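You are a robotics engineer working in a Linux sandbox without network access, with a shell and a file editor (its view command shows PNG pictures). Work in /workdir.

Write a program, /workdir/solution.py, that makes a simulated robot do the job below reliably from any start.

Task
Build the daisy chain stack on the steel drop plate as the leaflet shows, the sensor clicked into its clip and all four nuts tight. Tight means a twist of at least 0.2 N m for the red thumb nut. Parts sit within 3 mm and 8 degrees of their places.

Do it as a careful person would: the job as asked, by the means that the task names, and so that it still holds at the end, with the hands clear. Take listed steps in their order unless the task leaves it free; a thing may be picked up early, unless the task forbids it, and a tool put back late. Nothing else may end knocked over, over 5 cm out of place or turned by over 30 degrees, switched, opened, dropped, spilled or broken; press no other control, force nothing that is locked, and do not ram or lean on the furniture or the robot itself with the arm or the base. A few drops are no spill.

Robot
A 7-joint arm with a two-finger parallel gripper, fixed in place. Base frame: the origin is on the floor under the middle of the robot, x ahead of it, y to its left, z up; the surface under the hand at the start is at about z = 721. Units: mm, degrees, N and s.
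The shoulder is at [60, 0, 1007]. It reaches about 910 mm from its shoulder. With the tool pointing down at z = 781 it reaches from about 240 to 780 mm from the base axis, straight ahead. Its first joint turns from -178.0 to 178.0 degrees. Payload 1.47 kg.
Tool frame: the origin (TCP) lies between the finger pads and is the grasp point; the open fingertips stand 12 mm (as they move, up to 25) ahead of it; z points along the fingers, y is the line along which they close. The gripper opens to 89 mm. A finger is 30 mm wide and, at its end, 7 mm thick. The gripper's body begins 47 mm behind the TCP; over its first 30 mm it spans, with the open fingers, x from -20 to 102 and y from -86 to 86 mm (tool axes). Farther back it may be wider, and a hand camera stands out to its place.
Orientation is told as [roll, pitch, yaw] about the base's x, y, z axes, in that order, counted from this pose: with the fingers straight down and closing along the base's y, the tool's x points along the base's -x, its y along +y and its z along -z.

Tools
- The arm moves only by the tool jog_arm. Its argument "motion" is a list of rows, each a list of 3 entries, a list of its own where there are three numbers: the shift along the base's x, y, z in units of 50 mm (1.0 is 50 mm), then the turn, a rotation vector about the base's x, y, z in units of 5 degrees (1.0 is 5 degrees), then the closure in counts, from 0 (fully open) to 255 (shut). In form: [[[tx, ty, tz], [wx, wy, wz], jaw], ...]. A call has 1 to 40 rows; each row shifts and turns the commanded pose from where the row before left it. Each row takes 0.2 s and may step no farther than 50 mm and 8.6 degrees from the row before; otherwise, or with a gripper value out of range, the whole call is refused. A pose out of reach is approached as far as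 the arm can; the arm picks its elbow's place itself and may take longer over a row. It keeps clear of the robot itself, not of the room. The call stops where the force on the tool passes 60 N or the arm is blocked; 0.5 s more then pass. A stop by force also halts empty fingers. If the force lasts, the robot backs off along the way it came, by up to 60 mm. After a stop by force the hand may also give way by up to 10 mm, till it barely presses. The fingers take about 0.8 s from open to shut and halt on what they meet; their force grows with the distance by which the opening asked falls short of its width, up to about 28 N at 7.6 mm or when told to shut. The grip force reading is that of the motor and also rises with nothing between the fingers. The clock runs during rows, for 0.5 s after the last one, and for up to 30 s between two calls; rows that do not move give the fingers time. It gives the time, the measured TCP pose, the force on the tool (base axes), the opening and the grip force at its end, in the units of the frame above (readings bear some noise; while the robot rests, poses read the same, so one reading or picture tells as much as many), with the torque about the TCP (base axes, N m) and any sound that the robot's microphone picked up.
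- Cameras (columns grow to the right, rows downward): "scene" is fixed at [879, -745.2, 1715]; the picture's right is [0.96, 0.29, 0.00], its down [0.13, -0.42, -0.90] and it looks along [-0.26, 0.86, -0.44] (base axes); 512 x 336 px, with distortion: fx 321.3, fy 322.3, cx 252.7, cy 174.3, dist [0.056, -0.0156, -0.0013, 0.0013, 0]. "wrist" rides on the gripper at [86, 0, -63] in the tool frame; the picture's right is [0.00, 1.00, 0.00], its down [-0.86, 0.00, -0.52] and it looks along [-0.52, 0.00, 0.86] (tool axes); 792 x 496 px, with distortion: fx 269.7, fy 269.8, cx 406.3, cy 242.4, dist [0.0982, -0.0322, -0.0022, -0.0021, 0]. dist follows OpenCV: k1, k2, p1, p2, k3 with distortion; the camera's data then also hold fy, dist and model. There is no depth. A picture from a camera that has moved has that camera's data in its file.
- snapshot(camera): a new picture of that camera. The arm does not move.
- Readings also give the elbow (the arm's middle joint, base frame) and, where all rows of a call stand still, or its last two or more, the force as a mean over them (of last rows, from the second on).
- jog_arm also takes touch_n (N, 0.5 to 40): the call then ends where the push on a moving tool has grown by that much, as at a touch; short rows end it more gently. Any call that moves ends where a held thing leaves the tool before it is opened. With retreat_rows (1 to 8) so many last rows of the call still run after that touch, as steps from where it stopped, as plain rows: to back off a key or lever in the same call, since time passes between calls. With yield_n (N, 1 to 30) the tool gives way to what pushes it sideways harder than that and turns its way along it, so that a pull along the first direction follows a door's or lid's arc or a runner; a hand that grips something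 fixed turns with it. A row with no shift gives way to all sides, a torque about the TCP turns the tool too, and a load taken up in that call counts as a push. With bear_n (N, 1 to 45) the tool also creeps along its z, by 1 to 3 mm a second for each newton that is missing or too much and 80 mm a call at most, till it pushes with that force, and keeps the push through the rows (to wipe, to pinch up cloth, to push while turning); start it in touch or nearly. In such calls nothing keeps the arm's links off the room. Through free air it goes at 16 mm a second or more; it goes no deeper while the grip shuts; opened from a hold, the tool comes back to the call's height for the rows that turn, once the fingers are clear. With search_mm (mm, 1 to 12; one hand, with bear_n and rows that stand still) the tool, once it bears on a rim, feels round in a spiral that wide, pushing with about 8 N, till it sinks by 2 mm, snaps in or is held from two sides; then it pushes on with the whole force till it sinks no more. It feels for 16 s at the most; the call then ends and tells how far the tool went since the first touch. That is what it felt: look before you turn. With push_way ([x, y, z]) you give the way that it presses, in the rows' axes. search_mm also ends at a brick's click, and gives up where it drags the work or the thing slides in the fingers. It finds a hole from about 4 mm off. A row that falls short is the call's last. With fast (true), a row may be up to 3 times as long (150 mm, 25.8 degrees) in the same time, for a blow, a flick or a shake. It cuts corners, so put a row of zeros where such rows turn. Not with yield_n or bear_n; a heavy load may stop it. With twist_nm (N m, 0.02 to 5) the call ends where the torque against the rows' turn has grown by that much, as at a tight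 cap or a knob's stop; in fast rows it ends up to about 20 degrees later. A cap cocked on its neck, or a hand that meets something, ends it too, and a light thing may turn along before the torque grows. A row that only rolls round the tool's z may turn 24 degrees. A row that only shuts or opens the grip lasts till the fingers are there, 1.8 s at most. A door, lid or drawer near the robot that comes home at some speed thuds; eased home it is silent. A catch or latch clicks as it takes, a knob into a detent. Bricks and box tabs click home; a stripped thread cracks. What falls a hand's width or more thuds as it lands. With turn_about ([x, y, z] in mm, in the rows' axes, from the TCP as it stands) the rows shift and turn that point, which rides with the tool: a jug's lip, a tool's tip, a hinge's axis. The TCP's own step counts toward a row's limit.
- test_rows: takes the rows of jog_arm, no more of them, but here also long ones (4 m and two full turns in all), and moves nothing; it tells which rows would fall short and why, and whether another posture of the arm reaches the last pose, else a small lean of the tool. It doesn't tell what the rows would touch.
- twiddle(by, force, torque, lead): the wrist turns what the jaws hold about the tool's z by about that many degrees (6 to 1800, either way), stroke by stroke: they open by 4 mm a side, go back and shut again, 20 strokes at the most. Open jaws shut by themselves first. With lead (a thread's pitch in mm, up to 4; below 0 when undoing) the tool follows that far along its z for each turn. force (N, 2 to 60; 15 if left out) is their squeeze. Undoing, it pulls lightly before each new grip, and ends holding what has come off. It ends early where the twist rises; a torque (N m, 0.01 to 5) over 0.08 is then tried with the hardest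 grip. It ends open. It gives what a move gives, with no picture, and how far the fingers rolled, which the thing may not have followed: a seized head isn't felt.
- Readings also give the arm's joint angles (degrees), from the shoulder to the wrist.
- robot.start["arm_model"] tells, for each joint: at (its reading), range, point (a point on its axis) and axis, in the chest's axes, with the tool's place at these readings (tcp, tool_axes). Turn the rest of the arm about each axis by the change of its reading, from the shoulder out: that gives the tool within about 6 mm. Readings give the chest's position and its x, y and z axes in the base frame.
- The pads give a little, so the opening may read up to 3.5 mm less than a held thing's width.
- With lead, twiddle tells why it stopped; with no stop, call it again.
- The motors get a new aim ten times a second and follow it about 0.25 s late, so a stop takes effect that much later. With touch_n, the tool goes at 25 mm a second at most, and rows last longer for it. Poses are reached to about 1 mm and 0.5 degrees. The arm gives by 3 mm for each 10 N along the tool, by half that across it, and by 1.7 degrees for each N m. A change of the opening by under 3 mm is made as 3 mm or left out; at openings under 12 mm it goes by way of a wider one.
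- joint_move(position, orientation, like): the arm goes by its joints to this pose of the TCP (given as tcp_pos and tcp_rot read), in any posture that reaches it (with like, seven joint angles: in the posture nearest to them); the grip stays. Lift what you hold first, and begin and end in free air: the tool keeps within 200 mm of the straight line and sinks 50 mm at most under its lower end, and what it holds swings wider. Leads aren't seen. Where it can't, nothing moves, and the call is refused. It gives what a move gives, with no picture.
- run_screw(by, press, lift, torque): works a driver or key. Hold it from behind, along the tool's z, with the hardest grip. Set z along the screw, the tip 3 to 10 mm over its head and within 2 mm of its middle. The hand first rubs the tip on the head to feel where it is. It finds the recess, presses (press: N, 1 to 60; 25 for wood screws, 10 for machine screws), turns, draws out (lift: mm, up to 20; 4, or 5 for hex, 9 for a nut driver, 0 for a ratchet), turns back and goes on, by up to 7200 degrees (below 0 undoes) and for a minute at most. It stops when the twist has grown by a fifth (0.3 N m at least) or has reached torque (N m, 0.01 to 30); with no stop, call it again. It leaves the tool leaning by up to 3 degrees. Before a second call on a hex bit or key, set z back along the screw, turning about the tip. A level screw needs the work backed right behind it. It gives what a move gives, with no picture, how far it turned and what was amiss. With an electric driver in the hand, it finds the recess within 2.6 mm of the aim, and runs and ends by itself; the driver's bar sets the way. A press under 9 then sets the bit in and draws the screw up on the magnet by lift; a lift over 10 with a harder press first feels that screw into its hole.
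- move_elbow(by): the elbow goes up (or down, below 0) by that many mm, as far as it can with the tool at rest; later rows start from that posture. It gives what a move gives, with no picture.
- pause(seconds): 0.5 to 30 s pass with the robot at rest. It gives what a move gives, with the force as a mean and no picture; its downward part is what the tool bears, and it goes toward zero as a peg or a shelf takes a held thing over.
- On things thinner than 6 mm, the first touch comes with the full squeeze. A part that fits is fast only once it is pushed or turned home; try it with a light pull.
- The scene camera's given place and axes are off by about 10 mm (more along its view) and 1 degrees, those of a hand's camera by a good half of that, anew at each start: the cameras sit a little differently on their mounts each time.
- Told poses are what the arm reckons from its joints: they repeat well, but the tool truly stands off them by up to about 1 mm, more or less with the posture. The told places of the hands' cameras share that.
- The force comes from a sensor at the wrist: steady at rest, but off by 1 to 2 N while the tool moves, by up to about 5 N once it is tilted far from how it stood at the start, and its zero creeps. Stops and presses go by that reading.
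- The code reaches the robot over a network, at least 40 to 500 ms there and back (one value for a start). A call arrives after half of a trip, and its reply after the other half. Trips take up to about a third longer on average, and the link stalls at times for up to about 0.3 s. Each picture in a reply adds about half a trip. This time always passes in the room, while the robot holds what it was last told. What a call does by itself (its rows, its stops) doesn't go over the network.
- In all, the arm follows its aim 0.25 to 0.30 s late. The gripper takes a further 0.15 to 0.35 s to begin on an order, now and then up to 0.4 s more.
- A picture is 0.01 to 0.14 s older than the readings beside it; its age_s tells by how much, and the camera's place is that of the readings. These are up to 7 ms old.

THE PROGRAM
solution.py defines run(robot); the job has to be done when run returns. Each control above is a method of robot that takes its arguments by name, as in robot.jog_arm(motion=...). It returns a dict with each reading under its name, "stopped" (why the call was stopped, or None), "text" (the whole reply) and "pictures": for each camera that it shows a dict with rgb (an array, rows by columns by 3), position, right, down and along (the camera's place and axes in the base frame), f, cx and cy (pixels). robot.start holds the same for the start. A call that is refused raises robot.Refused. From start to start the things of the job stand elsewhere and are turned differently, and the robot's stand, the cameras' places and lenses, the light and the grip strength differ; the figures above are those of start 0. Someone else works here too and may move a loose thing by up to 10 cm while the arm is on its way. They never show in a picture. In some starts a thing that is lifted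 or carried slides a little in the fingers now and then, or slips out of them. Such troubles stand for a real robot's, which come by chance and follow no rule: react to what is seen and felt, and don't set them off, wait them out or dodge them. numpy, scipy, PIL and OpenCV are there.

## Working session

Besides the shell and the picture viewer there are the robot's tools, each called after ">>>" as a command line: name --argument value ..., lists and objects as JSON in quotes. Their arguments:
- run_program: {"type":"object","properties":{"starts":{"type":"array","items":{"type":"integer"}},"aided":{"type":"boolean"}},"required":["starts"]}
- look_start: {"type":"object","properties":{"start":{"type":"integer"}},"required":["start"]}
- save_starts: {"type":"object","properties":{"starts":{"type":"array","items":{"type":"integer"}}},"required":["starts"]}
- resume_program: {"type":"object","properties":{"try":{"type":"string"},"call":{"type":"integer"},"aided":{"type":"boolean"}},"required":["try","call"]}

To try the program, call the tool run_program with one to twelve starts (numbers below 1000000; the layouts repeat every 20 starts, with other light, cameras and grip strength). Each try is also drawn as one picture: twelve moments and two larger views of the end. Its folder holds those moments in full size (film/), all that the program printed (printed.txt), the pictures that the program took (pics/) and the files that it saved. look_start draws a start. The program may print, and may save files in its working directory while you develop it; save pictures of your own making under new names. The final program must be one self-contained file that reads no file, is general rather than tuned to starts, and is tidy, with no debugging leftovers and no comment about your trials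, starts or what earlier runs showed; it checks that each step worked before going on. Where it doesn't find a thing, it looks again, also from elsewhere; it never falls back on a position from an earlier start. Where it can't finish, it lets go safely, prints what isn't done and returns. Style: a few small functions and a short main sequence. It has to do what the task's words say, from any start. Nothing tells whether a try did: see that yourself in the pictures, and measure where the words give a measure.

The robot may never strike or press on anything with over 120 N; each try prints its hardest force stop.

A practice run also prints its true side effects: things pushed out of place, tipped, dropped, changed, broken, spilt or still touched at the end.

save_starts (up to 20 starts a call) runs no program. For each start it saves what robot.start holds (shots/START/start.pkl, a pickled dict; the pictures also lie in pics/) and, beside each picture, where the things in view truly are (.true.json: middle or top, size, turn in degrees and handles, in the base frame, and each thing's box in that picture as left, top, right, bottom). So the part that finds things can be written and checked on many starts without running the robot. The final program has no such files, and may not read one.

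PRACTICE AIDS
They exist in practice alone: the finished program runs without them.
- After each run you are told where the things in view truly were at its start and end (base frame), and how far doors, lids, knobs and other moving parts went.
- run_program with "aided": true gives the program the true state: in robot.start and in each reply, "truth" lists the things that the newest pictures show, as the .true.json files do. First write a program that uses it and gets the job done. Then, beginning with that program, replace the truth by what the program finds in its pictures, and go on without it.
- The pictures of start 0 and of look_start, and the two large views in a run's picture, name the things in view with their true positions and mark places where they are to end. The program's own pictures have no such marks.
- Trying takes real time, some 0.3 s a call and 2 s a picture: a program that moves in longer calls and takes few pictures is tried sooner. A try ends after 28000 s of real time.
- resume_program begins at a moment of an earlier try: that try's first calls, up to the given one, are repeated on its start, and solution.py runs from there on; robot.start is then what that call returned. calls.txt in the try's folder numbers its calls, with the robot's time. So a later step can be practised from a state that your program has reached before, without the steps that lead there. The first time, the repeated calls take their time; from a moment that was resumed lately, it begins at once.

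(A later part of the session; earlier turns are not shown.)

>>> run_program --starts '[20,21,22]' --aided true

```text
start 20: the program ran to its end; ended at 466 s after 392 calls; force stops 0; side effects: none; picture: runs/009_start20/film.png
truly, at the start (base frame, mm): short silver spacer middle [575.0, 107.0, 727.0], turned 97.0 degrees; long brass spacer middle [501.0, 48.0, 733.0], turned -11.0 degrees; short silver spacer middle [384.0, 263.0, 727.0], turned -134.0 degrees; long brass spacer middle [672.0, 185.0, 733.0], turned 96.0 degrees; short silver spacer middle [521.0, 422.0, 727.0], turned 19.0 degrees; long brass spacer middle [669.0, 334.0, 733.0], turned 76.0 degrees; short silver spacer middle [505.0, 367.0, 727.0], turned 122.0 degrees; long brass spacer middle [390.0, 141.0, 733.0], turned -80.0 degrees; green daisy chain board middle [160.0, 468.0, 729.0], turned -82.0 degrees; blue daisy chain board middle [278.0, 623.0, 729.0], turned 11.0 degrees; red thumb nut middle [523.0, 319.0, 735.0], turned 55.0 degrees; red thumb nut middle [264.0, 258.0, 729.0], turned -124.0 degrees; red thumb nut middle [336.0, 230.0, 729.0], turned 4.0 degrees; red thumb nut middle [568.0, 243.0, 735.0], turned -75.0 degrees; purple shock sensor middle [404.0, 525.0, 729.0], turned -177.0 degrees; red test lead middle [619.0, 42.0, 724.0]
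truly, at the end (base frame, mm): long brass spacer middle [501.0, 48.0, 733.0], turned -11.0 degrees; short silver spacer middle [327.0, 458.0, 741.0], turned -129.0 degrees; long brass spacer middle [672.0, 185.0, 733.0], turned 96.0 degrees; short silver spacer middle [288.0, 415.0, 741.0], turned 113.0 degrees; long brass spacer middle [669.0, 334.0, 733.0], turned 76.0 degrees; short silver spacer middle [409.0, 382.0, 741.0], turned 115.0 degrees; long brass spacer middle [390.0, 141.0, 733.0], turned -80.0 degrees; green daisy chain board middle [160.0, 468.0, 729.0], turned -82.0 degrees; blue daisy chain board middle [278.0, 623.0, 729.0], turned 11.0 degrees; red thumb nut middle [523.0, 319.0, 735.0], turned 55.0 degrees; red thumb nut middle [264.0, 258.0, 729.0], turned -124.0 degrees; red thumb nut middle [336.0, 230.0, 729.0], turned 4.0 degrees; red thumb nut middle [568.0, 243.0, 735.0], turned -75.0 degrees; purple shock sensor middle [419.0, 335.0, 747.0], turned -42.0 degrees; steel drop plate middle [361.0, 388.0, 751.0], turned -42.0 degrees; daisy chain stack leaflet middle [585.0, 604.0, 854.0], turned -45.0 degrees
Stopped: no loose green board was found. Not fitted: green board, brass spacer, brass spacer, brass spacer, brass spacer, blue board, thumb nut, thumb nut, thumb nut, thumb nut

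start 21: the program ran to its end; ended at 869 s after 533 calls; force stops 0; side effects: none; picture: runs/009_start21/film.png
truly, at the start (base frame, mm): short silver spacer middle [557.0, 139.0, 719.0], turned -111.0 degrees; long brass spacer middle [476.0, 162.0, 725.0], turned 107.0 degrees; short silver spacer middle [528.0, 396.0, 719.0], turned 1.0 degrees; long brass spacer middle [494.0, 488.0, 725.0], turned 125.0 degrees; short silver spacer middle [411.0, 616.0, 719.0], turned 116.0 degrees; long brass spacer middle [507.0, 118.0, 725.0], turned 48.0 degrees; short silver spacer middle [755.0, 286.0, 719.0], turned 12.0 degrees; long brass spacer middle [571.0, 352.0, 731.0], turned -51.0 degrees; green daisy chain board middle [148.0, 531.0, 721.0], turned -78.0 degrees; blue daisy chain board middle [290.0, 654.0, 721.0], turned -152.0 degrees; red thumb nut middle [640.0, 159.0, 720.0], turned 166.0 degrees; red thumb nut middle [342.0, 360.0, 720.0], turned -16.0 degrees; red thumb nut middle [543.0, 531.0, 720.0], turned -3.0 degrees; red thumb nut middle [391.0, 308.0, 720.0], turned -68.0 degrees; purple shock sensor middle [453.0, 531.0, 721.0], turned -45.0 degrees; steel drop plate middle [397.0, 450.0, 743.0], turned -42.0 degrees
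truly, at the end (base frame, mm): short silver spacer middle [327.0, 468.0, 733.0], turned -50.0 degrees; long brass spacer middle [476.0, 162.0, 725.0], turned 107.0 degrees; short silver spacer middle [365.0, 511.0, 733.0], turned -52.0 degrees; long brass spacer middle [494.0, 488.0, 725.0], turned 125.0 degrees; short silver spacer middle [449.0, 438.0, 733.0], turned -77.0 degrees; long brass spacer middle [507.0, 118.0, 725.0], turned 48.0 degrees; long brass spacer middle [571.0, 352.0, 731.0], turned -51.0 degrees; green daisy chain board middle [148.0, 531.0, 721.0], turned -78.0 degrees; blue daisy chain board middle [290.0, 654.0, 721.0], turned -152.0 degrees; red thumb nut middle [640.0, 159.0, 720.0], turned 166.0 degrees; red thumb nut middle [342.0, 360.0, 720.0], turned -16.0 degrees; red thumb nut middle [543.0, 531.0, 720.0], turned -3.0 degrees; red thumb nut middle [391.0, 308.0, 720.0], turned -68.0 degrees; purple shock sensor middle [459.0, 391.0, 739.0], turned -39.0 degrees; steel drop plate middle [400.0, 443.0, 743.0], turned -41.0 degrees
Stopped: no loose green board was found. Not fitted: green board, brass spacer, brass spacer, brass spacer, brass spacer, blue board, thumb nut, thumb nut, thumb nut, thumb nut

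start 22: the program ran to its end; ended at 476 s after 398 calls; force stops 0; side effects: none; picture: runs/009_start22/film.png
truly, at the start (base frame, mm): short silver spacer middle [326.0, 324.0, 732.0], turned -9.0 degrees; long brass spacer middle [525.0, 196.0, 738.0], turned 16.0 degrees; short silver spacer middle [557.0, 109.0, 738.0], turned 113.0 degrees; long brass spacer middle [685.0, 29.0, 738.0], turned 94.0 degrees; short silver spacer middle [591.0, 377.0, 732.0], turned 142.0 degrees; long brass spacer middle [794.0, 117.0, 738.0], turned -120.0 degrees; short silver spacer middle [433.0, 76.0, 732.0], turned -4.0 degrees; long brass spacer middle [737.0, 90.0, 738.0], turned -150.0 degrees; green daisy chain board middle [270.0, 412.0, 735.0], turned -142.0 degrees; blue daisy chain board middle [392.0, 598.0, 735.0], turned 39.0 degrees; red thumb nut middle [641.0, 335.0, 734.0], turned 155.0 degrees; red thumb nut middle [678.0, 277.0, 734.0], turned 138.0 degrees; red thumb nut middle [558.0, 340.0, 734.0], turned 61.0 degrees; red thumb nut middle [345.0, 229.0, 734.0], turned 73.0 degrees; purple shock sensor middle [392.0, 491.0, 734.0], turned -117.0 degrees; red test lead middle [702.0, -95.0, 730.0]
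truly, at the end (base frame, mm): short silver spacer middle [326.0, 324.0, 732.0], turned -9.0 degrees; long brass spacer middle [525.0, 196.0, 738.0], turned 16.0 degrees; short silver spacer middle [557.0, 109.0, 738.0], turned 113.0 degrees; long brass spacer middle [685.0, 29.0, 738.0], turned 94.0 degrees; short silver spacer middle [433.0, 76.0, 732.0], turned -4.0 degrees; green daisy chain board middle [270.0, 412.0, 735.0], turned -142.0 degrees; blue daisy chain board middle [392.0, 598.0, 735.0], turned 39.0 degrees; red thumb nut middle [641.0, 335.0, 734.0], turned 155.0 degrees; red thumb nut middle [678.0, 277.0, 734.0], turned 138.0 degrees; red thumb nut middle [558.0, 340.0, 734.0], turned 61.0 degrees; red thumb nut middle [345.0, 229.0, 734.0], turned 73.0 degrees; purple shock sensor middle [297.0, 268.0, 734.0], turned -42.0 degrees; steel drop plate middle [449.0, 304.0, 757.0], turned -49.0 degrees
Stopped: the sensor is not in the fingers. Not fitted: sensor, silver spacer, silver spacer, silver spacer, silver spacer, green board, brass spacer, brass spacer, brass spacer, brass spacer, blue board, thumb nut, thumb nut, thumb nut, thumb nut
```

```bash
cd /workdir; sed -n '18,125p' runs/009_start20/log.txt | grep -v 'look_at\|rise' | cut -c1-210
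```

```text
32 40   > get_to_know.find_plate.find clip: clip [417.11 332.94 720.88] yaw 47.4 tilt 0.0/140 s=0.71
32 40   > get_to_know.find_plate.rate steel  [359.42 386.89 720.9 ] yaw -43.0 tilt 0.0/-10 s=0.56
32 40   > get_to_know.take_stock.find green board: green  [160.23 467.64 720.39] yaw -81.5 tilt 0.0/-32 s=0.72
32 40   > get_to_know.take_stock.find blue board: blue b [277.61 623.72 720.45] yaw 10.7 tilt 0.0/-35 s=0.74
32 40   > get_to_know.take_stock.find sensor: sensor [415.85 525.95 728.64] yaw -1.1 tilt 91.4/-179 s=0.55
32 40   > get_to_know.take_stock.find silver spacer: silver [383.35 263.32 720.52] yaw -0.0 tilt 0.0/-84 s=0.58 | silver [575.04 107.72 720.57] yaw 0.0 tilt 0.0/-117 s=0.55 | silver [504.11 367.35 720.97] yaw -
32 40   > get_to_know.take_stock.find brass spacer: brass  [672.33 185.88 720.88] yaw 0.0 tilt 0.0/149 s=0.69 | brass  [500.57  48.75 720.96] yaw 0.0 tilt 0.0/-101 s=0.69 | brass  [668.98 334.2  720.43] yaw -0.
32 40   > get_to_know.take_stock.find thumb nut: thumb  [263.59 258.41 720.93] yaw -0.0 tilt 0.0/145 s=0.76 | thumb  [335.62 229.61 720.51] yaw 0.0 tilt 0.0/66 s=0.75 | thumb  [522.78 318.9  727.01] yaw 0.0 til
32 40   > .get_to_know z 720.64 mount [  3.41   0.26 -17.92   0.35  -0.34  -0.  ] gain [1.22 1.38 1.45]
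33 61 touch_plate.open  [399.8, 339.9, 898.3] [-0.3, -0.1, 90.0] F [0.3, 0.0, -0.4] Tz 0.0 w 19.2 J3,7 29 139   
34 65 touch_plate.travel.move  [347.7, 398.7, 835.2] [-0.2, 0.0, -127.5] F [0.0, -0.5, -0.2] Tz 0.01 w 19.2 J3,7 49 18   
35 67 touch_plate.travel.move  [347.8, 399.3, 766.8] [-0.3, -0.1, -127.7] F [0.3, 0.3, -0.5] Tz 0.01 w 19.2 J3,7 41 24   
36 69 touch_plate.feel.move {'touch_n': 3} [348.2, 398.7, 760.6] [-0.2, 0.0, -127.7] F [0.1, -0.4, -0.2] Tz 0.0 w 19.2 J3,7 40 24   STOP stopped in row 11: touch
38 71   > .touch_plate z 721.40 mount [  3.4    0.65 -18.57   0.35  -0.34  -0.  ]
39 72 raise_elbow {'by': 200} [347.6, 398.9, 836.4] [0.0, 0.2, -127.7] F [0.3, 0.2, -0.4] Tz 0.01 w 19.2 J3,7 40 14   
44 78   > fetch.locate.find sensor: sensor [415.81 525.89 729.46] yaw -15.4 tilt 90.6/-178 s=0.50
46 80 fetch.pick.open  [432.9, 499.8, 835.8] [-0.1, -24.8, 1.1] F [-0.1, 0.2, 0.1] Tz -0.01 w 32.0 J3,7 43 -83   
47 81 fetch.pick.travel.move  [396.6, 524.9, 835.7] [-0.2, -24.9, 1.5] F [0.5, -0.4, 0.1] Tz 0.03 w 32.0 J3,7 44 -80   
48 82 fetch.pick.travel.move  [396.2, 526.0, 779.7] [-0.1, -24.9, 1.5] F [0.3, -0.3, -0.6] Tz 0.03 w 32.0 J3,7 39 -75   
49 82   > fetch.pick.rate sensor [416.65 526.11 729.46] yaw -14.9 tilt 90.6/-178 s=0.50 loc [-53.08 140.8    8.06]
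50 85 fetch.pick.move {'touch_n': 4} [396.7, 525.6, 750.8] [-0.1, -24.8, 1.5] F [0.7, 0.0, 0.0] Tz 0.01 w 32.0 J3,7 37 -73   
51 87 fetch.pick.shut.open  [396.7, 525.6, 750.9] [-0.1, -24.8, 1.5] F [0.8, -0.1, 0.0] Tz 0.02 w 16.1 J3,7 37 -73   
52 87    TRUE held off [0.64 0.25 0.03] tilt 90
52 87   > fetch.pick.see_load [-7.09  0.25  7.46] lean 68.4 vs load sensor [-16.33   0.37  34.8 ] yaw -0.2 tilt 111.6/-1 s=0.14
54 88    TRUE held off [-0.08  0.17  0.36] tilt 90
54 88   > fetch.check_load.see_load [-8.01  0.52  7.72] lean 68.6 vs load sensor [-17.28   0.63  35.01] yaw 0.8 tilt 111.4/-1 s=0.44
56 92 fetch.set_down.travel.move  [458.9, 440.6, 836.5] [0.2, 65.7, -30.0] F [0.3, 0.3, -0.7] Tz 0.05 w 16.1 J3,7 62 -109 foot [ 14.97 102.43  95.41]  
57 94 fetch.set_down.travel.move  [458.0, 440.6, 760.8] [-0.4, 65.9, -30.5] F [0.1, 0.1, -0.5] Tz 0.03 w 16.1 J3,7 58 -114 foot [ 14.27 101.7   19.79]  
58 97 fetch.set_down.feel.move {'touch_n': 3} [457.8, 441.0, 745.2] [-0.4, 65.9, -30.4] F [0.5, -0.2, 0.1] Tz -0.02 w 16.1 J3,7 58 -115 foot [ 13.85 101.82   4.19]  STOP stopped in row 14: touch
59 99 fetch.set_down.open  [457.7, 441.0, 745.2] [-0.4, 65.9, -30.5] F [0.0, -0.2, -0.6] Tz -0.02 w 32.0 J3,7 58 -115   
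61 104 fetch.set_down.move  [458.2, 441.4, 836.2] [0.0, 0.1, -132.2] F [0.3, 0.1, 0.1] Tz 0.02 w 32.0 J3,7 14 6   
66 107   > fetch.locate.find sensor: sensor [438.81 452.54 720.66] yaw 61.4 tilt 0.0/57 s=0.56
68 108 fetch.pick.open  [472.6, 422.2, 836.1] [0.0, 0.1, -119.8] F [0.2, 0.4, -0.5] Tz 0.0 w 32.0 J3,7 16 -8   
69 110 fetch.pick.travel.move  [438.9, 452.3, 836.2] [-0.1, 0.1, -118.5] F [0.3, 0.2, -0.1] Tz 0.01 w 32.0 J3,7 17 -4   
70 111 fetch.pick.travel.move  [439.4, 452.9, 783.8] [-0.1, 0.2, -118.5] F [0.5, -0.3, -0.4] Tz 0.01 w 32.0 J3,7 16 -3   
71 111   > fetch.pick.rate sensor [438.79 452.33 720.66] yaw 60.5 tilt 0.0/60 s=0.54 loc [ 13.44 101.96  -0.74]
72 114 fetch.pick.move {'touch_n': 4} [439.5, 452.3, 754.7] [-0.1, 0.2, -118.5] F [0.0, -0.2, -0.4] Tz 0.01 w 32.0 J3,7 15 -3   
73 115 fetch.pick.shut.open  [439.5, 452.2, 754.6] [-0.1, 0.2, -118.5] F [0.1, -0.1, -0.3] Tz 0.01 w 16.1 J3,7 15 -3   
74 115    TRUE held off [ 0.21  0.57 -0.34] tilt 0
74 115   > fetch.pick.see_load [-4.98  0.4   4.15] lean -4.2 vs load sensor [-4.32  0.61 38.05] yaw 0.9 tilt 175.7/-167 s=0.43
77 119    TRUE held off [ 0.57  0.73 -0.83] tilt 0
77 119   > click_in.line_up.follow_plate.rate steel  [359.49 386.9  721.4 ] yaw -42.9 tilt 0.0/-15 s=0.48 loc [0.09 0.03 0.  ]
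78 120 click_in.line_up.travel.move  [417.2, 333.4, 836.0] [0.0, 0.1, -131.9] F [0.2, 0.1, -1.0] Tz 0.01 w 16.1 J3,7 16 -1 foot [78.7  -0.12 80.66]  
79 121 click_in.line_up.travel.move  [417.1, 334.2, 789.6] [0.0, 0.0, -131.8] F [0.2, 0.0, -0.2] Tz 0.01 w 16.1 J3,7 14 1 foot [78.08  0.34 34.26]  
80 121    TRUE held off [ 0.67  0.8  -0.34] tilt 0
80 121   > click_in.line_up.check_load.see_load [-5.56  0.31  5.41] lean -4.5 vs load sensor [-4.85  0.34 39.31] yaw 0.9 tilt 175.5/-178 s=0.41
81 122 click_in.line_up.move  [417.7, 334.4, 782.1] [0.0, 0.1, -131.8] F [0.3, 0.2, -0.5] Tz 0.02 w 16.1 J3,7 14 1 foot [78.38  0.91 26.76]  
82 123 click_in.line_up.move  [417.6, 334.2, 779.3] [0.0, 0.1, -131.8] F [0.0, 0.0, -0.5] Tz 0.01 w 16.1 J3,7 14 1 foot [78.44  0.7  23.96]  
82 123   > click_in.line_up steel  [359.53 386.93 721.4 ] yaw -42.9 tilt 0.0/-24 s=0.48
83 125 click_in.feel.move {'touch_n': 3} [417.9, 333.7, 772.9] [0.0, 0.1, -131.9] F [-0.1, -0.5, 0.0] Tz 0.01 w 16.1 J3,7 14 2 foot [79.    0.53 17.56]  STOP stopped in row 8: touch
84 126 click_in.feel.move {'touch_n': 20} [417.7, 333.5, 772.5] [0.1, 0.0, -131.9] F [-0.6, -1.1, 1.6] Tz -0.01 w 16.1 J3,7 14 2 foot [79.05  0.19 17.16]  
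85 128 click_in.feel.move {'touch_n': 20} [417.1, 333.1, 769.8] [0.0, -0.2, -131.9] F [-2.2, -2.4, 2.1] Tz -0.02 w 16.1 J3,7 14 2 foot [78.83 -0.63 14.47]  
86 129 click_in.feel.move {'touch_n': 20} [417.1, 333.1, 769.8] [0.0, -0.1, -131.9] F [-2.7, -1.6, 3.7] Tz -0.02 w 16.1 J3,7 14 2 foot [78.82 -0.57 14.47]  
87 130 click_in.feel.move {'touch_n': 20} [417.1, 333.1, 769.8] [0.0, -0.1, -131.9] F [-4.3, -3.1, 8.0] Tz -0.03 w 16.1 J3,7 14 2 foot [78.82 -0.57 14.47]  
88 131 click_in.feel.move {'touch_n': 20} [417.1, 333.2, 769.8] [0.1, -0.2, -132.0] F [-5.0, -5.1, 10.6] Tz -0.05 w 16.1 J3,7 14 2 foot [78.82 -0.55 14.47]  
89 132 click_in.feel.move {'touch_n': 20} [417.1, 333.2, 769.7] [0.1, -0.2, -132.0] F [-6.3, -6.3, 14.7] Tz -0.07 w 16.1 J3,7 14 2 foot [78.82 -0.55 14.37]  
90 133 click_in.feel.move {'touch_n': 20} [417.1, 333.1, 769.7] [0.0, -0.2, -132.0] F [-7.7, -6.6, 18.7] Tz -0.06 w 16.1 J3,7 14 2 foot [78.82 -0.63 14.37]  
91 134 click_in.feel.move {'touch_n': 20} [418.0, 334.1, 769.7] [0.1, 0.0, -132.0] F [-6.4, -5.8, 19.6] Tz -0.05 w 16.1 J3,7 14 2 foot [78.86  0.84 14.36]  
92 135 click_in.feel.move {'touch_n': 20} [418.0, 334.1, 769.7] [0.1, 0.0, -132.0] F [-8.3, -7.4, 24.1] Tz -0.08 w 16.1 J3,7 14 2 foot [78.86  0.84 14.36]  
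93 136 click_in.feel.move {'touch_n': 20} [418.0, 334.1, 769.7] [0.1, 0.0, -132.1] F [-9.1, -8.5, 26.1] Tz -0.08 w 16.1 J3,7 14 2 foot [78.86  0.84 14.36]  
94 137 click_in.feel.move {'touch_n': 20} [418.0, 334.2, 769.6] [0.1, -0.1, -132.1] F [-10.6, -9.7, 30.3] Tz -0.1 w 16.1 J3,7 14 2 foot [78.79  0.85 14.27]  
95 138 click_in.feel.move {'touch_n': 20} [418.1, 334.3, 769.4] [0.2, -0.1, -132.1] F [-11.3, -10.0, 32.1] Tz -0.11 w 16.1 J3,7 14 2 foot [78.86  0.99 14.07]  
96 139 click_in.feel.move {'touch_n': 20} [418.9, 334.7, 767.9] [0.1, 0.3, -131.9] F [-9.8, -8.9, 30.9] Tz -0.02 w 16.1 J3,7 14 2 foot [79.11  2.07 12.56] HEARD snap 
97 140 click_in.feel.move {'touch_n': 40} [418.9, 334.7, 767.9] [0.0, 0.3, -131.9] F [-3.0, -2.3, 11.8] Tz -0.02 w 16.1 J3,7 14 2 foot [79.05  2.07 12.56]  
98 142 click_in.feel.move {'touch_n': 2} [418.9, 334.7, 767.9] [0.0, 0.3, -131.9] F [-0.6, -0.1, 5.4] Tz -0.02 w 16.1 J3,7 14 2 foot [79.05  2.07 12.56]  
99 144 click_in.let_go.open  [418.9, 334.7, 767.8] [0.0, 0.3, -131.9] F [0.2, 0.4, -0.2] Tz 0.0 w 28.1 J3,7 14 2   
101 147 is_seated.open  [417.8, 333.9, 835.1] [0.0, 0.3, -131.9] F [0.0, 0.1, -0.4] Tz 0.0 w 88.9 J3,7 16 -1   
105 149   > is_seated.follow_plate.rate steel  [360.48 387.75 721.4 ] yaw -42.2 tilt 0.0/-24 s=0.47 loc [0.14 1.25 0.  ]
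105 149   > is_seated.rate sensor [419.07 335.11 734.54] yaw -41.8 tilt 1.7/-116 s=0.48 loc [78.77  0.39 13.14]
105 149   > .do_step DONE sensor
110 153   > fetch.locate.find silver spacer: silver [383.33 263.09 720.78] yaw 0.0 tilt 0.0/111 s=0.46
112 156 fetch.pick.open  [409.9, 227.5, 836.3] [0.0, 0.1, -125.8] F [-0.2, 0.0, -0.6] Tz 0.01 w 30.4 J3,7 13 -21   
113 157 fetch.pick.travel.move  [383.2, 263.0, 836.3] [0.1, 0.0, -125.8] F [0.0, 0.2, -0.4] Tz 0.02 w 30.4 J3,7 16 -14   
114 158 fetch.pick.travel.move  [383.1, 262.7, 776.9] [0.0, 0.0, -125.8] F [0.6, -0.1, -0.5] Tz 0.01 w 30.4 J3,7 15 -11   
115 158   > fetch.pick.rate silver [383.08 263.01 720.78] yaw 0.0 tilt 0.0/46 s=0.48 loc [100.57 -77.18  -0.62]
116 161 fetch.pick.move {'touch_n': 4} [383.7, 262.8, 749.7] [0.0, 0.1, -125.8] F [0.2, -0.2, -0.1] Tz 0.01 w 30.4 J3,7 14 -9   
117 162 fetch.pick.shut.open  [383.6, 263.0, 749.8] [0.0, 0.1, -125.8] F [0.2, 0.0, 0.0] Tz 0.0 w 14.0 J3,7 14 -9   
118 162    TRUE held off [ 0.49  0.32 -0.22] tilt 0
118 162   > fetch.pick.see_load [-2.09 -0.04  1.19] lean -0.7 vs load silver [-2.31 -0.09 30.21] yaw 54.1 tilt 179.1/144 s=0.45
121 166    TRUE held off [ 0.38 -1.54 -0.72] tilt 0
121 166   > fit_on_posts.line_up.follow_plate.rate steel  [360.5  388.45 721.4 ] yaw -42.2 tilt 0.0/-24 s=0.32 loc [-0.46  0.53 -0.  ]
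122 167 fit_on_posts.line_up.travel.move  [326.9, 459.4, 837.0] [0.2, -0.2, -120.2] F [0.4, -0.3, -0.6] Tz 0.01 w 14.0 J3,7 23 8 foot [-72.37  29.61  86.58]  
123 168 fit_on_posts.line_up.travel.move  [326.7, 458.3, 825.3] [0.2, -0.2, -120.2] F [0.1, 0.3, -0.1] Tz 0.01 w 14.0 J3,7 23 9 foot [-71.78  28.66  74.88]  
124 168    TRUE held off [0.27 0.33 0.28] tilt 0
124 168   > fit_on_posts.line_up.check_load.see_load [-1.78  0.34  1.33] lean -2.1 vs load silver [-1.86  0.24 30.34] yaw 54.1 tilt 177.7/155 s=0.38
125 169 fit_on_posts.line_up.move  [327.2, 458.7, 818.3] [0.2, -0.2, -120.2] F [0.0, 0.2, -0.4] Tz 0.01 w 14.0 J3,7 22 9 foot [-71.91  29.47  67.88]  
126 170 fit_on_posts.line_up.move  [327.0, 458.9, 815.1] [0.2, -0.2, -120.2] F [0.0, 0.1, -1.0] Tz 0.02 w 14.0 J3,7 22 9 foot [-72.19  29.48  64.68]  
126 170   > fit_on_posts.line_up steel  [360.59 388.18 721.4 ] yaw -42.2 tilt 0.0/-23 s=0.32
127 172 fit_on_posts.lower_home.feel.move {'touch_n': 3} [326.9, 458.3, 806.4] [0.2, -0.2, -120.2] F [-0.1, 0.0, 0.0] Tz 0.01 w 14.0 J3,7 22 10 foot [-71.86  28.97  55.98]  
128 175 fit_on_posts.lower_home.feel.move {'touch_n': 6} [326.9, 458.3, 764.1] [0.2, -0.2, -120.2] F [0.0, -0.1, -0.2] Tz 0.01 w 14.0 J3,7 20 11 foot [-71.86  28.97  13.68]  
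129 177 fit_on_posts.let_go.open  [326.9, 458.2, 764.1] [0.2, -0.2, -120.2] F [-0.2, 0.1, -0.4] Tz 0.01 w 26.0 J3,7 20 11   
```

```bash
cd /workdir && for s in 20 21 22; do echo == $s; grep 'MISHAP\|REFUSED\|CRASH\|DONE\|END\|search\|is_seated.rate\|fall' runs/009_start$s/log.txt | cut -c1-200 | head -32; done
```

```text
== 20
105 149   > is_seated.rate sensor [419.07 335.11 734.54] yaw -41.8 tilt 1.7/-116 s=0.48 loc [78.77  0.39 13.14]
105 149   > .do_step DONE sensor
141 187   > is_seated.rate silver [326.38 457.77 735.66] yaw -42.2 tilt 0.7/-44 s=0.43 loc [-72.16  29.2   14.26]
141 187   > .do_step DONE silver spacer
173 222   > is_seated.rate silver [409.08 381.75 734.95] yaw -42.2 tilt 0.4/-17 s=0.26 loc [39.98 28.25 13.55]
173 222   > .do_step DONE silver spacer
203 258   > is_seated.rate silver [287.98 414.84 735.15] yaw -42.2 tilt 0.4/-23 s=0.32 loc [-72.14 -28.85  13.75]
203 258   > .do_step DONE silver spacer
233 292   > is_seated.rate silver [370.85 339.34 735.87] yaw -42.3 tilt 0.6/15 s=0.32 loc [ 40.31 -28.87  14.47]
233 292   > .do_step DONE silver spacer
263 323 MISHAP fetch.locate no loose green board was found
295 358 MISHAP fetch.locate no loose green board was found
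327 394 MISHAP fetch.locate no loose green board was found
359 429 MISHAP fetch.locate no loose green board was found
391 463 MISHAP fetch.locate no loose green board was found
391 463 MISHAP  no loose green board was found
392 466 END real 593
== 21
77 153 MISHAP fetch.pick something is in the fingers' way
141 254   > is_seated.rate sensor [453.94 396.3  726.87] yaw -41.5 tilt 3.8/30 s=0.47 loc [78.72 -1.36 13.77]
141 254   > .do_step DONE sensor
171 320 fit_on_posts.lower_home.search {'bear_n': 6, 'search_mm': 4} [365.6, 511.9, 755.1] [-0.5, -1.2, -119.6] F [-0.1, 7.8, 1.2] Tz 0.01 w 12.8 J3,7 28 14 foot [-64.89  26.84  15.43]  
188 343   > is_seated.rate silver [364.8  511.01 727.09] yaw -41.3 tilt 0.5/45 s=0.40 loc [-72.03  28.47  13.99]
188 343   > .do_step DONE silver spacer
240 426 MISHAP fit_on_posts.lower_home the silver spacer didn't go home
278 481   > is_seated.rate silver [449.42 437.65 727.53] yaw -41.3 tilt 0.7/24 s=0.40 loc [40.26 29.1  14.43]
278 481   > .do_step DONE silver spacer
284 486 fetch.pick.plan_grasp.choose.can_reach would fall short: row 5, 6, 7, 8, 9 (row 5: the arm is stretched; short by 5.0 mm and 6.0 degrees; another posture of the arm reaches the last pose)
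291 501 MISHAP fetch.pick the silver spacer isn't gripped squarely
317 550 fit_on_posts.lower_home.search {'bear_n': 6, 'search_mm': 4} [327.3, 468.8, 755.2] [0.5, -1.9, -119.8] F [-0.6, 0.2, -0.4] Tz 0.01 w 13.1 J3,7 13 8 foot [-71.68 -30.9   12.03]  STOP stopped in
324 559   > is_seated.rate silver [327.19 468.16 728.04] yaw -41.3 tilt 0.8/56 s=0.42 loc [-72.12 -28.56  14.94]
324 559   > .do_step DONE silver spacer
330 568 fetch.pick.plan_grasp.choose.can_reach would fall short: row 9, 10, 11, 12, 13, 14, 15, 16, 17, 18, 19, 20, 21, 22, 23, 24, 25, 26, 27, 28, 29, 30, 31, 32, 33, 34, 35, 36, 37, 38, 39, 40 (r
370 638 fit_on_posts.lower_home.search {'bear_n': 6, 'search_mm': 4} [410.5, 394.7, 755.7] [0.3, 0.2, -132.0] F [-0.5, 0.2, 0.0] Tz 0.01 w 13.6 J3,7 12 8 foot [ 39.45 -30.63  11.66]  STOP stopped in r
377 647   > is_seated.rate silver [410.92 394.81 727.75] yaw -41.3 tilt 0.5/86 s=0.40 loc [ 39.72 -28.6   14.65]
377 647   > .do_step DONE silver spacer
407 689 MISHAP fetch.locate no loose green board was found
439 734 MISHAP fetch.locate no loose green board was found
470 778 MISHAP fetch.locate no loose green board was found
501 823 MISHAP fetch.locate no loose green board was found
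532 865 MISHAP fetch.locate no loose green board was found
532 865 MISHAP  no loose green board was found
533 869 END real 961
== 22
123 172 MISHAP fetch the sensor won't stand upright
209 268 MISHAP fetch the sensor won't stand upright
295 364 MISHAP fetch the sensor won't stand upright
381 459 MISHAP fetch the sensor won't stand upright
397 475 MISHAP fetch.pick.rise.move the sensor is not in the fingers
397 475 MISHAP  the sensor is not in the fingers
398 476 END real 528
```

```bash
cd /workdir && cat > dev/L <<'E'
#!/bin/bash
# L run from to [grep -v pattern]
awk -v a=$2 -v b=$3 '$1>=a && $1<=b' /workdir/runs/$1/log.txt | grep -v "look_at\|rise\|sweep${4:+\\|$4}" | sed -E "s/fetch\.|fit_on_posts\.|screw_on\.|click_in\.|\.move|'|,//g; s/ +/ /g; s/\[ /[/g" | cut -c1-${W:-200}
E
chmod +x dev/L; dev/L 009_start21 66 80 'open\|TRUE'; dev/L 009_start21 160 188 open; dev/L 009_start21 232 240;  dev/L 009_start21 284 291; W=300 dev/L 009_start21 315 317; echo; dev/L 009_start22 40 85 'open\|TRUE\|see_load\|travel'
```

```text
66 134 > locate.take_stock.find sensor: sensor [443.62 538.91 721.28] yaw 35.5 tilt 89.5/-45 s=0.55
71 143 > locate.find sensor: sensor [444.23 539.18 720.44] yaw -55.2 tilt 88.0/-45 s=0.55
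74 148 pick.travel [462.7 521.2 828.3] [-0.1 54.9 -44.5] F [-2.0 1.1 0.4] Tz -0.06 w 32.0 J37 56 -100 
75 150 pick.travel [462.4 521.6 769.2] [0.1 55.0 -44.4] F [-2.1 1.5 0.5] Tz -0.03 w 32.0 J37 54 -104 
76 150 > pick.rate sensor [444.63 539.59 720.44] yaw -54.9 tilt 88.0/-44 s=0.43 loc [-24.22 98.87 7.34]
77 153 pick {touch_n: 4} [462.1 521.5 752.4] [-0.3 54.8 -44.8] F [-3.1 1.8 1.1] Tz -0.15 w 32.0 J37 53 -104 STOP stopped in row 8: touch
77 153 MISHAP pick something is in the fingers way
80 158 raise_elbow {by: 200} [463.0 521.1 828.4] [-0.1 54.9 -44.8] F [-2.1 1.2 0.7] Tz -0.06 w 44.0 J37 24 -116 
160 283 TRUE held off [0.12 0.26 1.33] tilt 20
162 286 TRUE held off [-0.18 0.62 1.28] tilt 20
164 289 TRUE held off [0.47 -0.45 1.2 ] tilt 20
164 289 > line_up.follow_plate.find_plate.find clip: clip [455.23 396.95 712.62] yaw 48.4 tilt 0.0/88 s=0.48
164 289 > line_up.follow_plate.find_plate.rate steel [396.32 449.71 713.38] yaw -41.8 tilt 0.0/59 s=0.51 loc [0.17 -0.1 0.28]
164 289 > line_up.follow_plate.rate steel [396.32 449.71 713.38] yaw -41.8 tilt 0.0/59 s=0.51 loc [0.17 -0.1 0.28]
165 293 line_up.travel [362.8 519.5 828.8] [0.1 -0.3 -120.2] F [-0.4 0.7 -1.0] Tz 0.01 w 12.8 J37 32 14 foot [-71.45 29.62 87.18] 
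166 294 line_up.travel [361.9 520.1 816.7] [0.0 -0.1 -120.0] F [-1.0 0.6 -0.7] Tz 0.01 w 12.8 J37 32 14 foot [-72.59 29.56 75.08] 
167 294 TRUE held off [-1.45 -0.23 1.18] tilt 0
167 294 > line_up.check_load.see_load [-1.34 0.33 0.71] lean 1.0 vs load silver [-1.36 0.29 29.23] yaw 115.2 tilt 179.0/22 s=0.40
168 296 line_up [361.2 518.7 807.5] [0.0 -1.5 -120.0] F [-0.8 0.2 -0.6] Tz 0.01 w 12.8 J37 31 14 foot [-72.44 28.89 67.82] 
169 297 line_up [360.8 518.5 804.0] [-0.1 -1.5 -120.0] F [-0.7 0.7 -0.9] Tz 0.01 w 12.8 J37 31 14 foot [-72.65 28.46 64.32] 
169 297 > line_up steel [396.37 449.7 713.1 ] yaw -41.9 tilt 0.0/35 s=0.51
170 299 lower_home.feel {touch_n: 3} [361.3 519.0 803.0] [-0.1 -1.5 -120.0] F [-0.6 0.5 -0.3] Tz 0.0 w 12.8 J37 31 14 foot [-72.61 29.17 63.32] STOP stopped in row 5: touch
171 320 lower_home.search {bear_n: 6 search_mm: 4} [365.6 511.9 755.1] [-0.5 -1.2 -119.6] F [-0.1 7.8 1.2] Tz 0.01 w 12.8 J37 28 14 foot [-64.89 26.84 15.43] 
172 322 lower_home.feel {touch_n: 6} [365.5 512.0 755.1] [-0.1 -1.3 -119.4] F [-1.3 5.4 5.1] Tz 0.01 w 12.8 J37 28 14 foot [-64.84 26.84 15.42] 
173 323 lower_home.feel {touch_n: 6} [365.5 512.0 755.1] [-0.1 -1.3 -119.4] F [-1.6 4.6 6.9] Tz 0.01 w 12.8 J37 28 14 foot [-64.84 26.84 15.42] 
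174 324 lower_home.feel {touch_n: 6} [365.5 512.0 755.0] [-0.1 -1.3 -119.4] F [-2.2 3.7 8.5] Tz 0.01 w 12.8 J37 28 14 foot [-64.84 26.84 15.32] 
182 335 > is_seated.follow_plate.rate steel [400.33 443.19 713.1 ] yaw -41.7 tilt 0.0/58 s=0.26 loc [7.29 -2.21 0. ]
188 343 > is_seated.follow_plate.find_plate.find clip: clip [459.43 389.95 712.79] yaw 48.8 tilt 0.0/90 s=0.52
188 343 > is_seated.follow_plate.find_plate.rate steel [400.12 442.08 713.29] yaw -41.3 tilt 0.0/30 s=0.49 loc [7.88 -3.18 0.19]
188 343 > is_seated.follow_plate.rate steel [400.12 442.08 713.29] yaw -41.3 tilt 0.0/30 s=0.49 loc [7.88 -3.18 0.19]
188 343 > is_seated.rate silver [364.8 511.01 727.09] yaw -41.3 tilt 0.5/45 s=0.40 loc [-72.03 28.47 13.99]
188 343 > .do_step DONE silver spacer
232 414 line_up.travel [450.0 437.5 828.0] [0.4 0.1 -131.6] F [-0.8 0.6 -0.5] Tz 0.01 w 12.8 J37 15 7 foot [40.87 29.16 86.36] 
233 415 line_up.travel [450.3 438.1 816.9] [0.4 0.1 -131.6] F [-0.8 0.4 -0.1] Tz 0.01 w 12.8 J37 15 7 foot [40.7 29.81 75.26] 
234 415 TRUE held off [-0.17 -0.32 1.35] tilt 0
234 415 > line_up.check_load.see_load [-0.29 0.35 0.48] lean 1.0 vs load silver [-0.54 0.28 29.03] yaw 69.2 tilt 178.8/30 s=0.36
235 418 line_up [450.1 438.3 816.5] [0.0 13.6 -131.6] F [-1.3 0.8 -0.6] Tz -0.04 w 12.8 J37 15 9 foot [40.23 29.44 68.01] 
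236 419 line_up [450.2 438.7 812.2] [0.0 13.5 -131.6] F [-1.4 0.8 -0.5] Tz -0.04 w 12.8 J37 14 9 foot [40.04 29.74 63.71] 
236 419 > line_up steel [400.1 442.42 713.1 ] yaw -41.4 tilt 0.0/-11 s=0.45
237 422 lower_home.feel {touch_n: 3} [450.2 438.2 804.2] [0.0 13.5 -131.6] F [-1.2 1.0 -0.7] Tz -0.04 w 12.8 J37 14 9 foot [40.37 29.37 55.71] 
238 423 lower_home.feel {touch_n: 6} [450.4 438.7 803.9] [0.0 13.5 -131.6] F [-1.4 0.8 -0.5] Tz -0.05 w 12.8 J37 14 9 foot [40.19 29.87 55.41] STOP stopped in row 3: touch
239 424 lower_home.feel {touch_n: 6} [450.4 438.7 803.6] [0.0 13.5 -131.6] F [-1.3 0.7 -0.4] Tz -0.03 w 12.8 J37 14 9 foot [40.19 29.87 55.11] STOP stopped in row 3: touch
240 426 lower_home.feel {touch_n: 6} [450.4 438.8 803.3] [0.1 13.7 -131.6] F [-1.2 0.9 -0.5] Tz -0.05 w 12.8 J37 14 10 foot [40.19 30.07 54.81] STOP stopped in row 3: touch
240 426 MISHAP lower_home the silver spacer didnt go home
284 486 pick.plan_grasp.choose.can_reach would fall short: row 5 6 7 8 9 (row 5: the arm is stretched; short by 5.0 mm and 6.0 degrees; another posture of the arm reaches the last pose)
286 491 pick.open [625.2 392.5 828.7] [0.3 0.1 -129.9] F [-0.7 0.4 -0.9] Tz 0.0 w 29.6 J37 14 -10 
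287 494 pick.travel [598.4 429.1 828.5] [0.1 0.0 -41.6] F [-0.7 0.4 -1.2] Tz 0.01 w 29.6 J37 28 -89 
288 496 pick.travel [597.8 428.9 773.1] [0.0 0.0 -41.8] F [-0.6 0.3 -0.9] Tz 0.0 w 29.6 J37 27 -88 
289 496 > pick.rate silver [602. 424.6 721.17] yaw -43.7 tilt 99.1/138 s=0.21 loc [163.43 120.1 8.07]
290 500 pick {touch_n: 4} [597.3 428.0 745.2] [0.1 0.0 -41.8] F [-0.6 0.7 -0.5] Tz 0.01 w 29.6 J37 26 -88 
291 501 pick.shut.open [597.1 428.1 745.1] [0.1 0.0 -41.7] F [-0.5 0.7 -0.7] Tz 0.01 w 0.0 J37 26 -88 
291 501 MISHAP pick the silver spacer isnt gripped squarely
315 537 line_up [329.1 470.7 807.4] [0.1 -2.7 -119.8] F [-0.5 0.3 -0.7] Tz 0.01 w 13.1 J37 14 6 foot [-71.7 -28.74 64.27] 
315 537 > line_up steel [400.35 442.08 713.1 ] yaw -41.3 tilt 0.0/9 s=0.45
316 540 lower_home.feel {touch_n: 3} [329.2 471.1 801.5] [0.1 -2.7 -119.8] F [-0.5 0.2 -0.2] Tz 0.01 w 13.1 J37 14 6 foot [-71.89 -28.37 58.37] STOP stopped in row 9: touch
317 550 lower_home.search {bear_n: 6 search_mm: 4} [327.3 468.8 755.2] [0.5 -1.9 -119.8] F [-0.6 0.2 -0.4] Tz 0.01 w 13.1 J37 13 8 foot [-71.68 -30.9 12.03] STOP stopped in row 3: it sank and bears again or is held from two sides

44 81 > locate.find sensor: sensor [396.67 501.06 733.56] yaw -90.9 tilt 89.0/-118 s=0.55
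49 86 > pick.rate sensor [396.95 501.03 733.56] yaw -90.0 tilt 89.0/-117 s=0.57 loc [-183.14 90.14 6.86]
50 89 pick {touch_n: 4} [392.8 492.0 758.0] [0.0 0.1 -117.7] F [0.0 0.4 0.1] Tz 0.0 w 32.0 J37 36 14 
58 100 set_down.feel {touch_n: 3} [272.6 284.7 758.4] [-0.1 1.2 -126.7] F [0.2 0.3 -0.3] Tz 0.01 w 15.8 J37 51 13 foot [-103.27 -135.16 7.28] STOP stopped in row 14: touch
65 106 > locate.find sensor: sensor [278.3 293.38 734.05] yaw -106.8 tilt 89.1/-123 s=0.52
70 109 > pick.rate sensor [278.68 292.86 734.05] yaw -108.8 tilt 89.1/-125 s=0.55 loc [-102.97 -135.45 7.35]
71 112 pick {touch_n: 4} [273.3 285.0 758.1] [-0.1 0.0 -123.2] F [0.1 0.1 0.3] Tz 0.01 w 32.0 J37 53 11 
79 122 set_down.feel {touch_n: 3} [275.5 288.8 762.1] [0.0 4.9 -126.9] F [0.0 0.3 0.0] Tz 0.01 w 15.8 J37 57 16 foot [-102.77 -134.95 4.22] 
```

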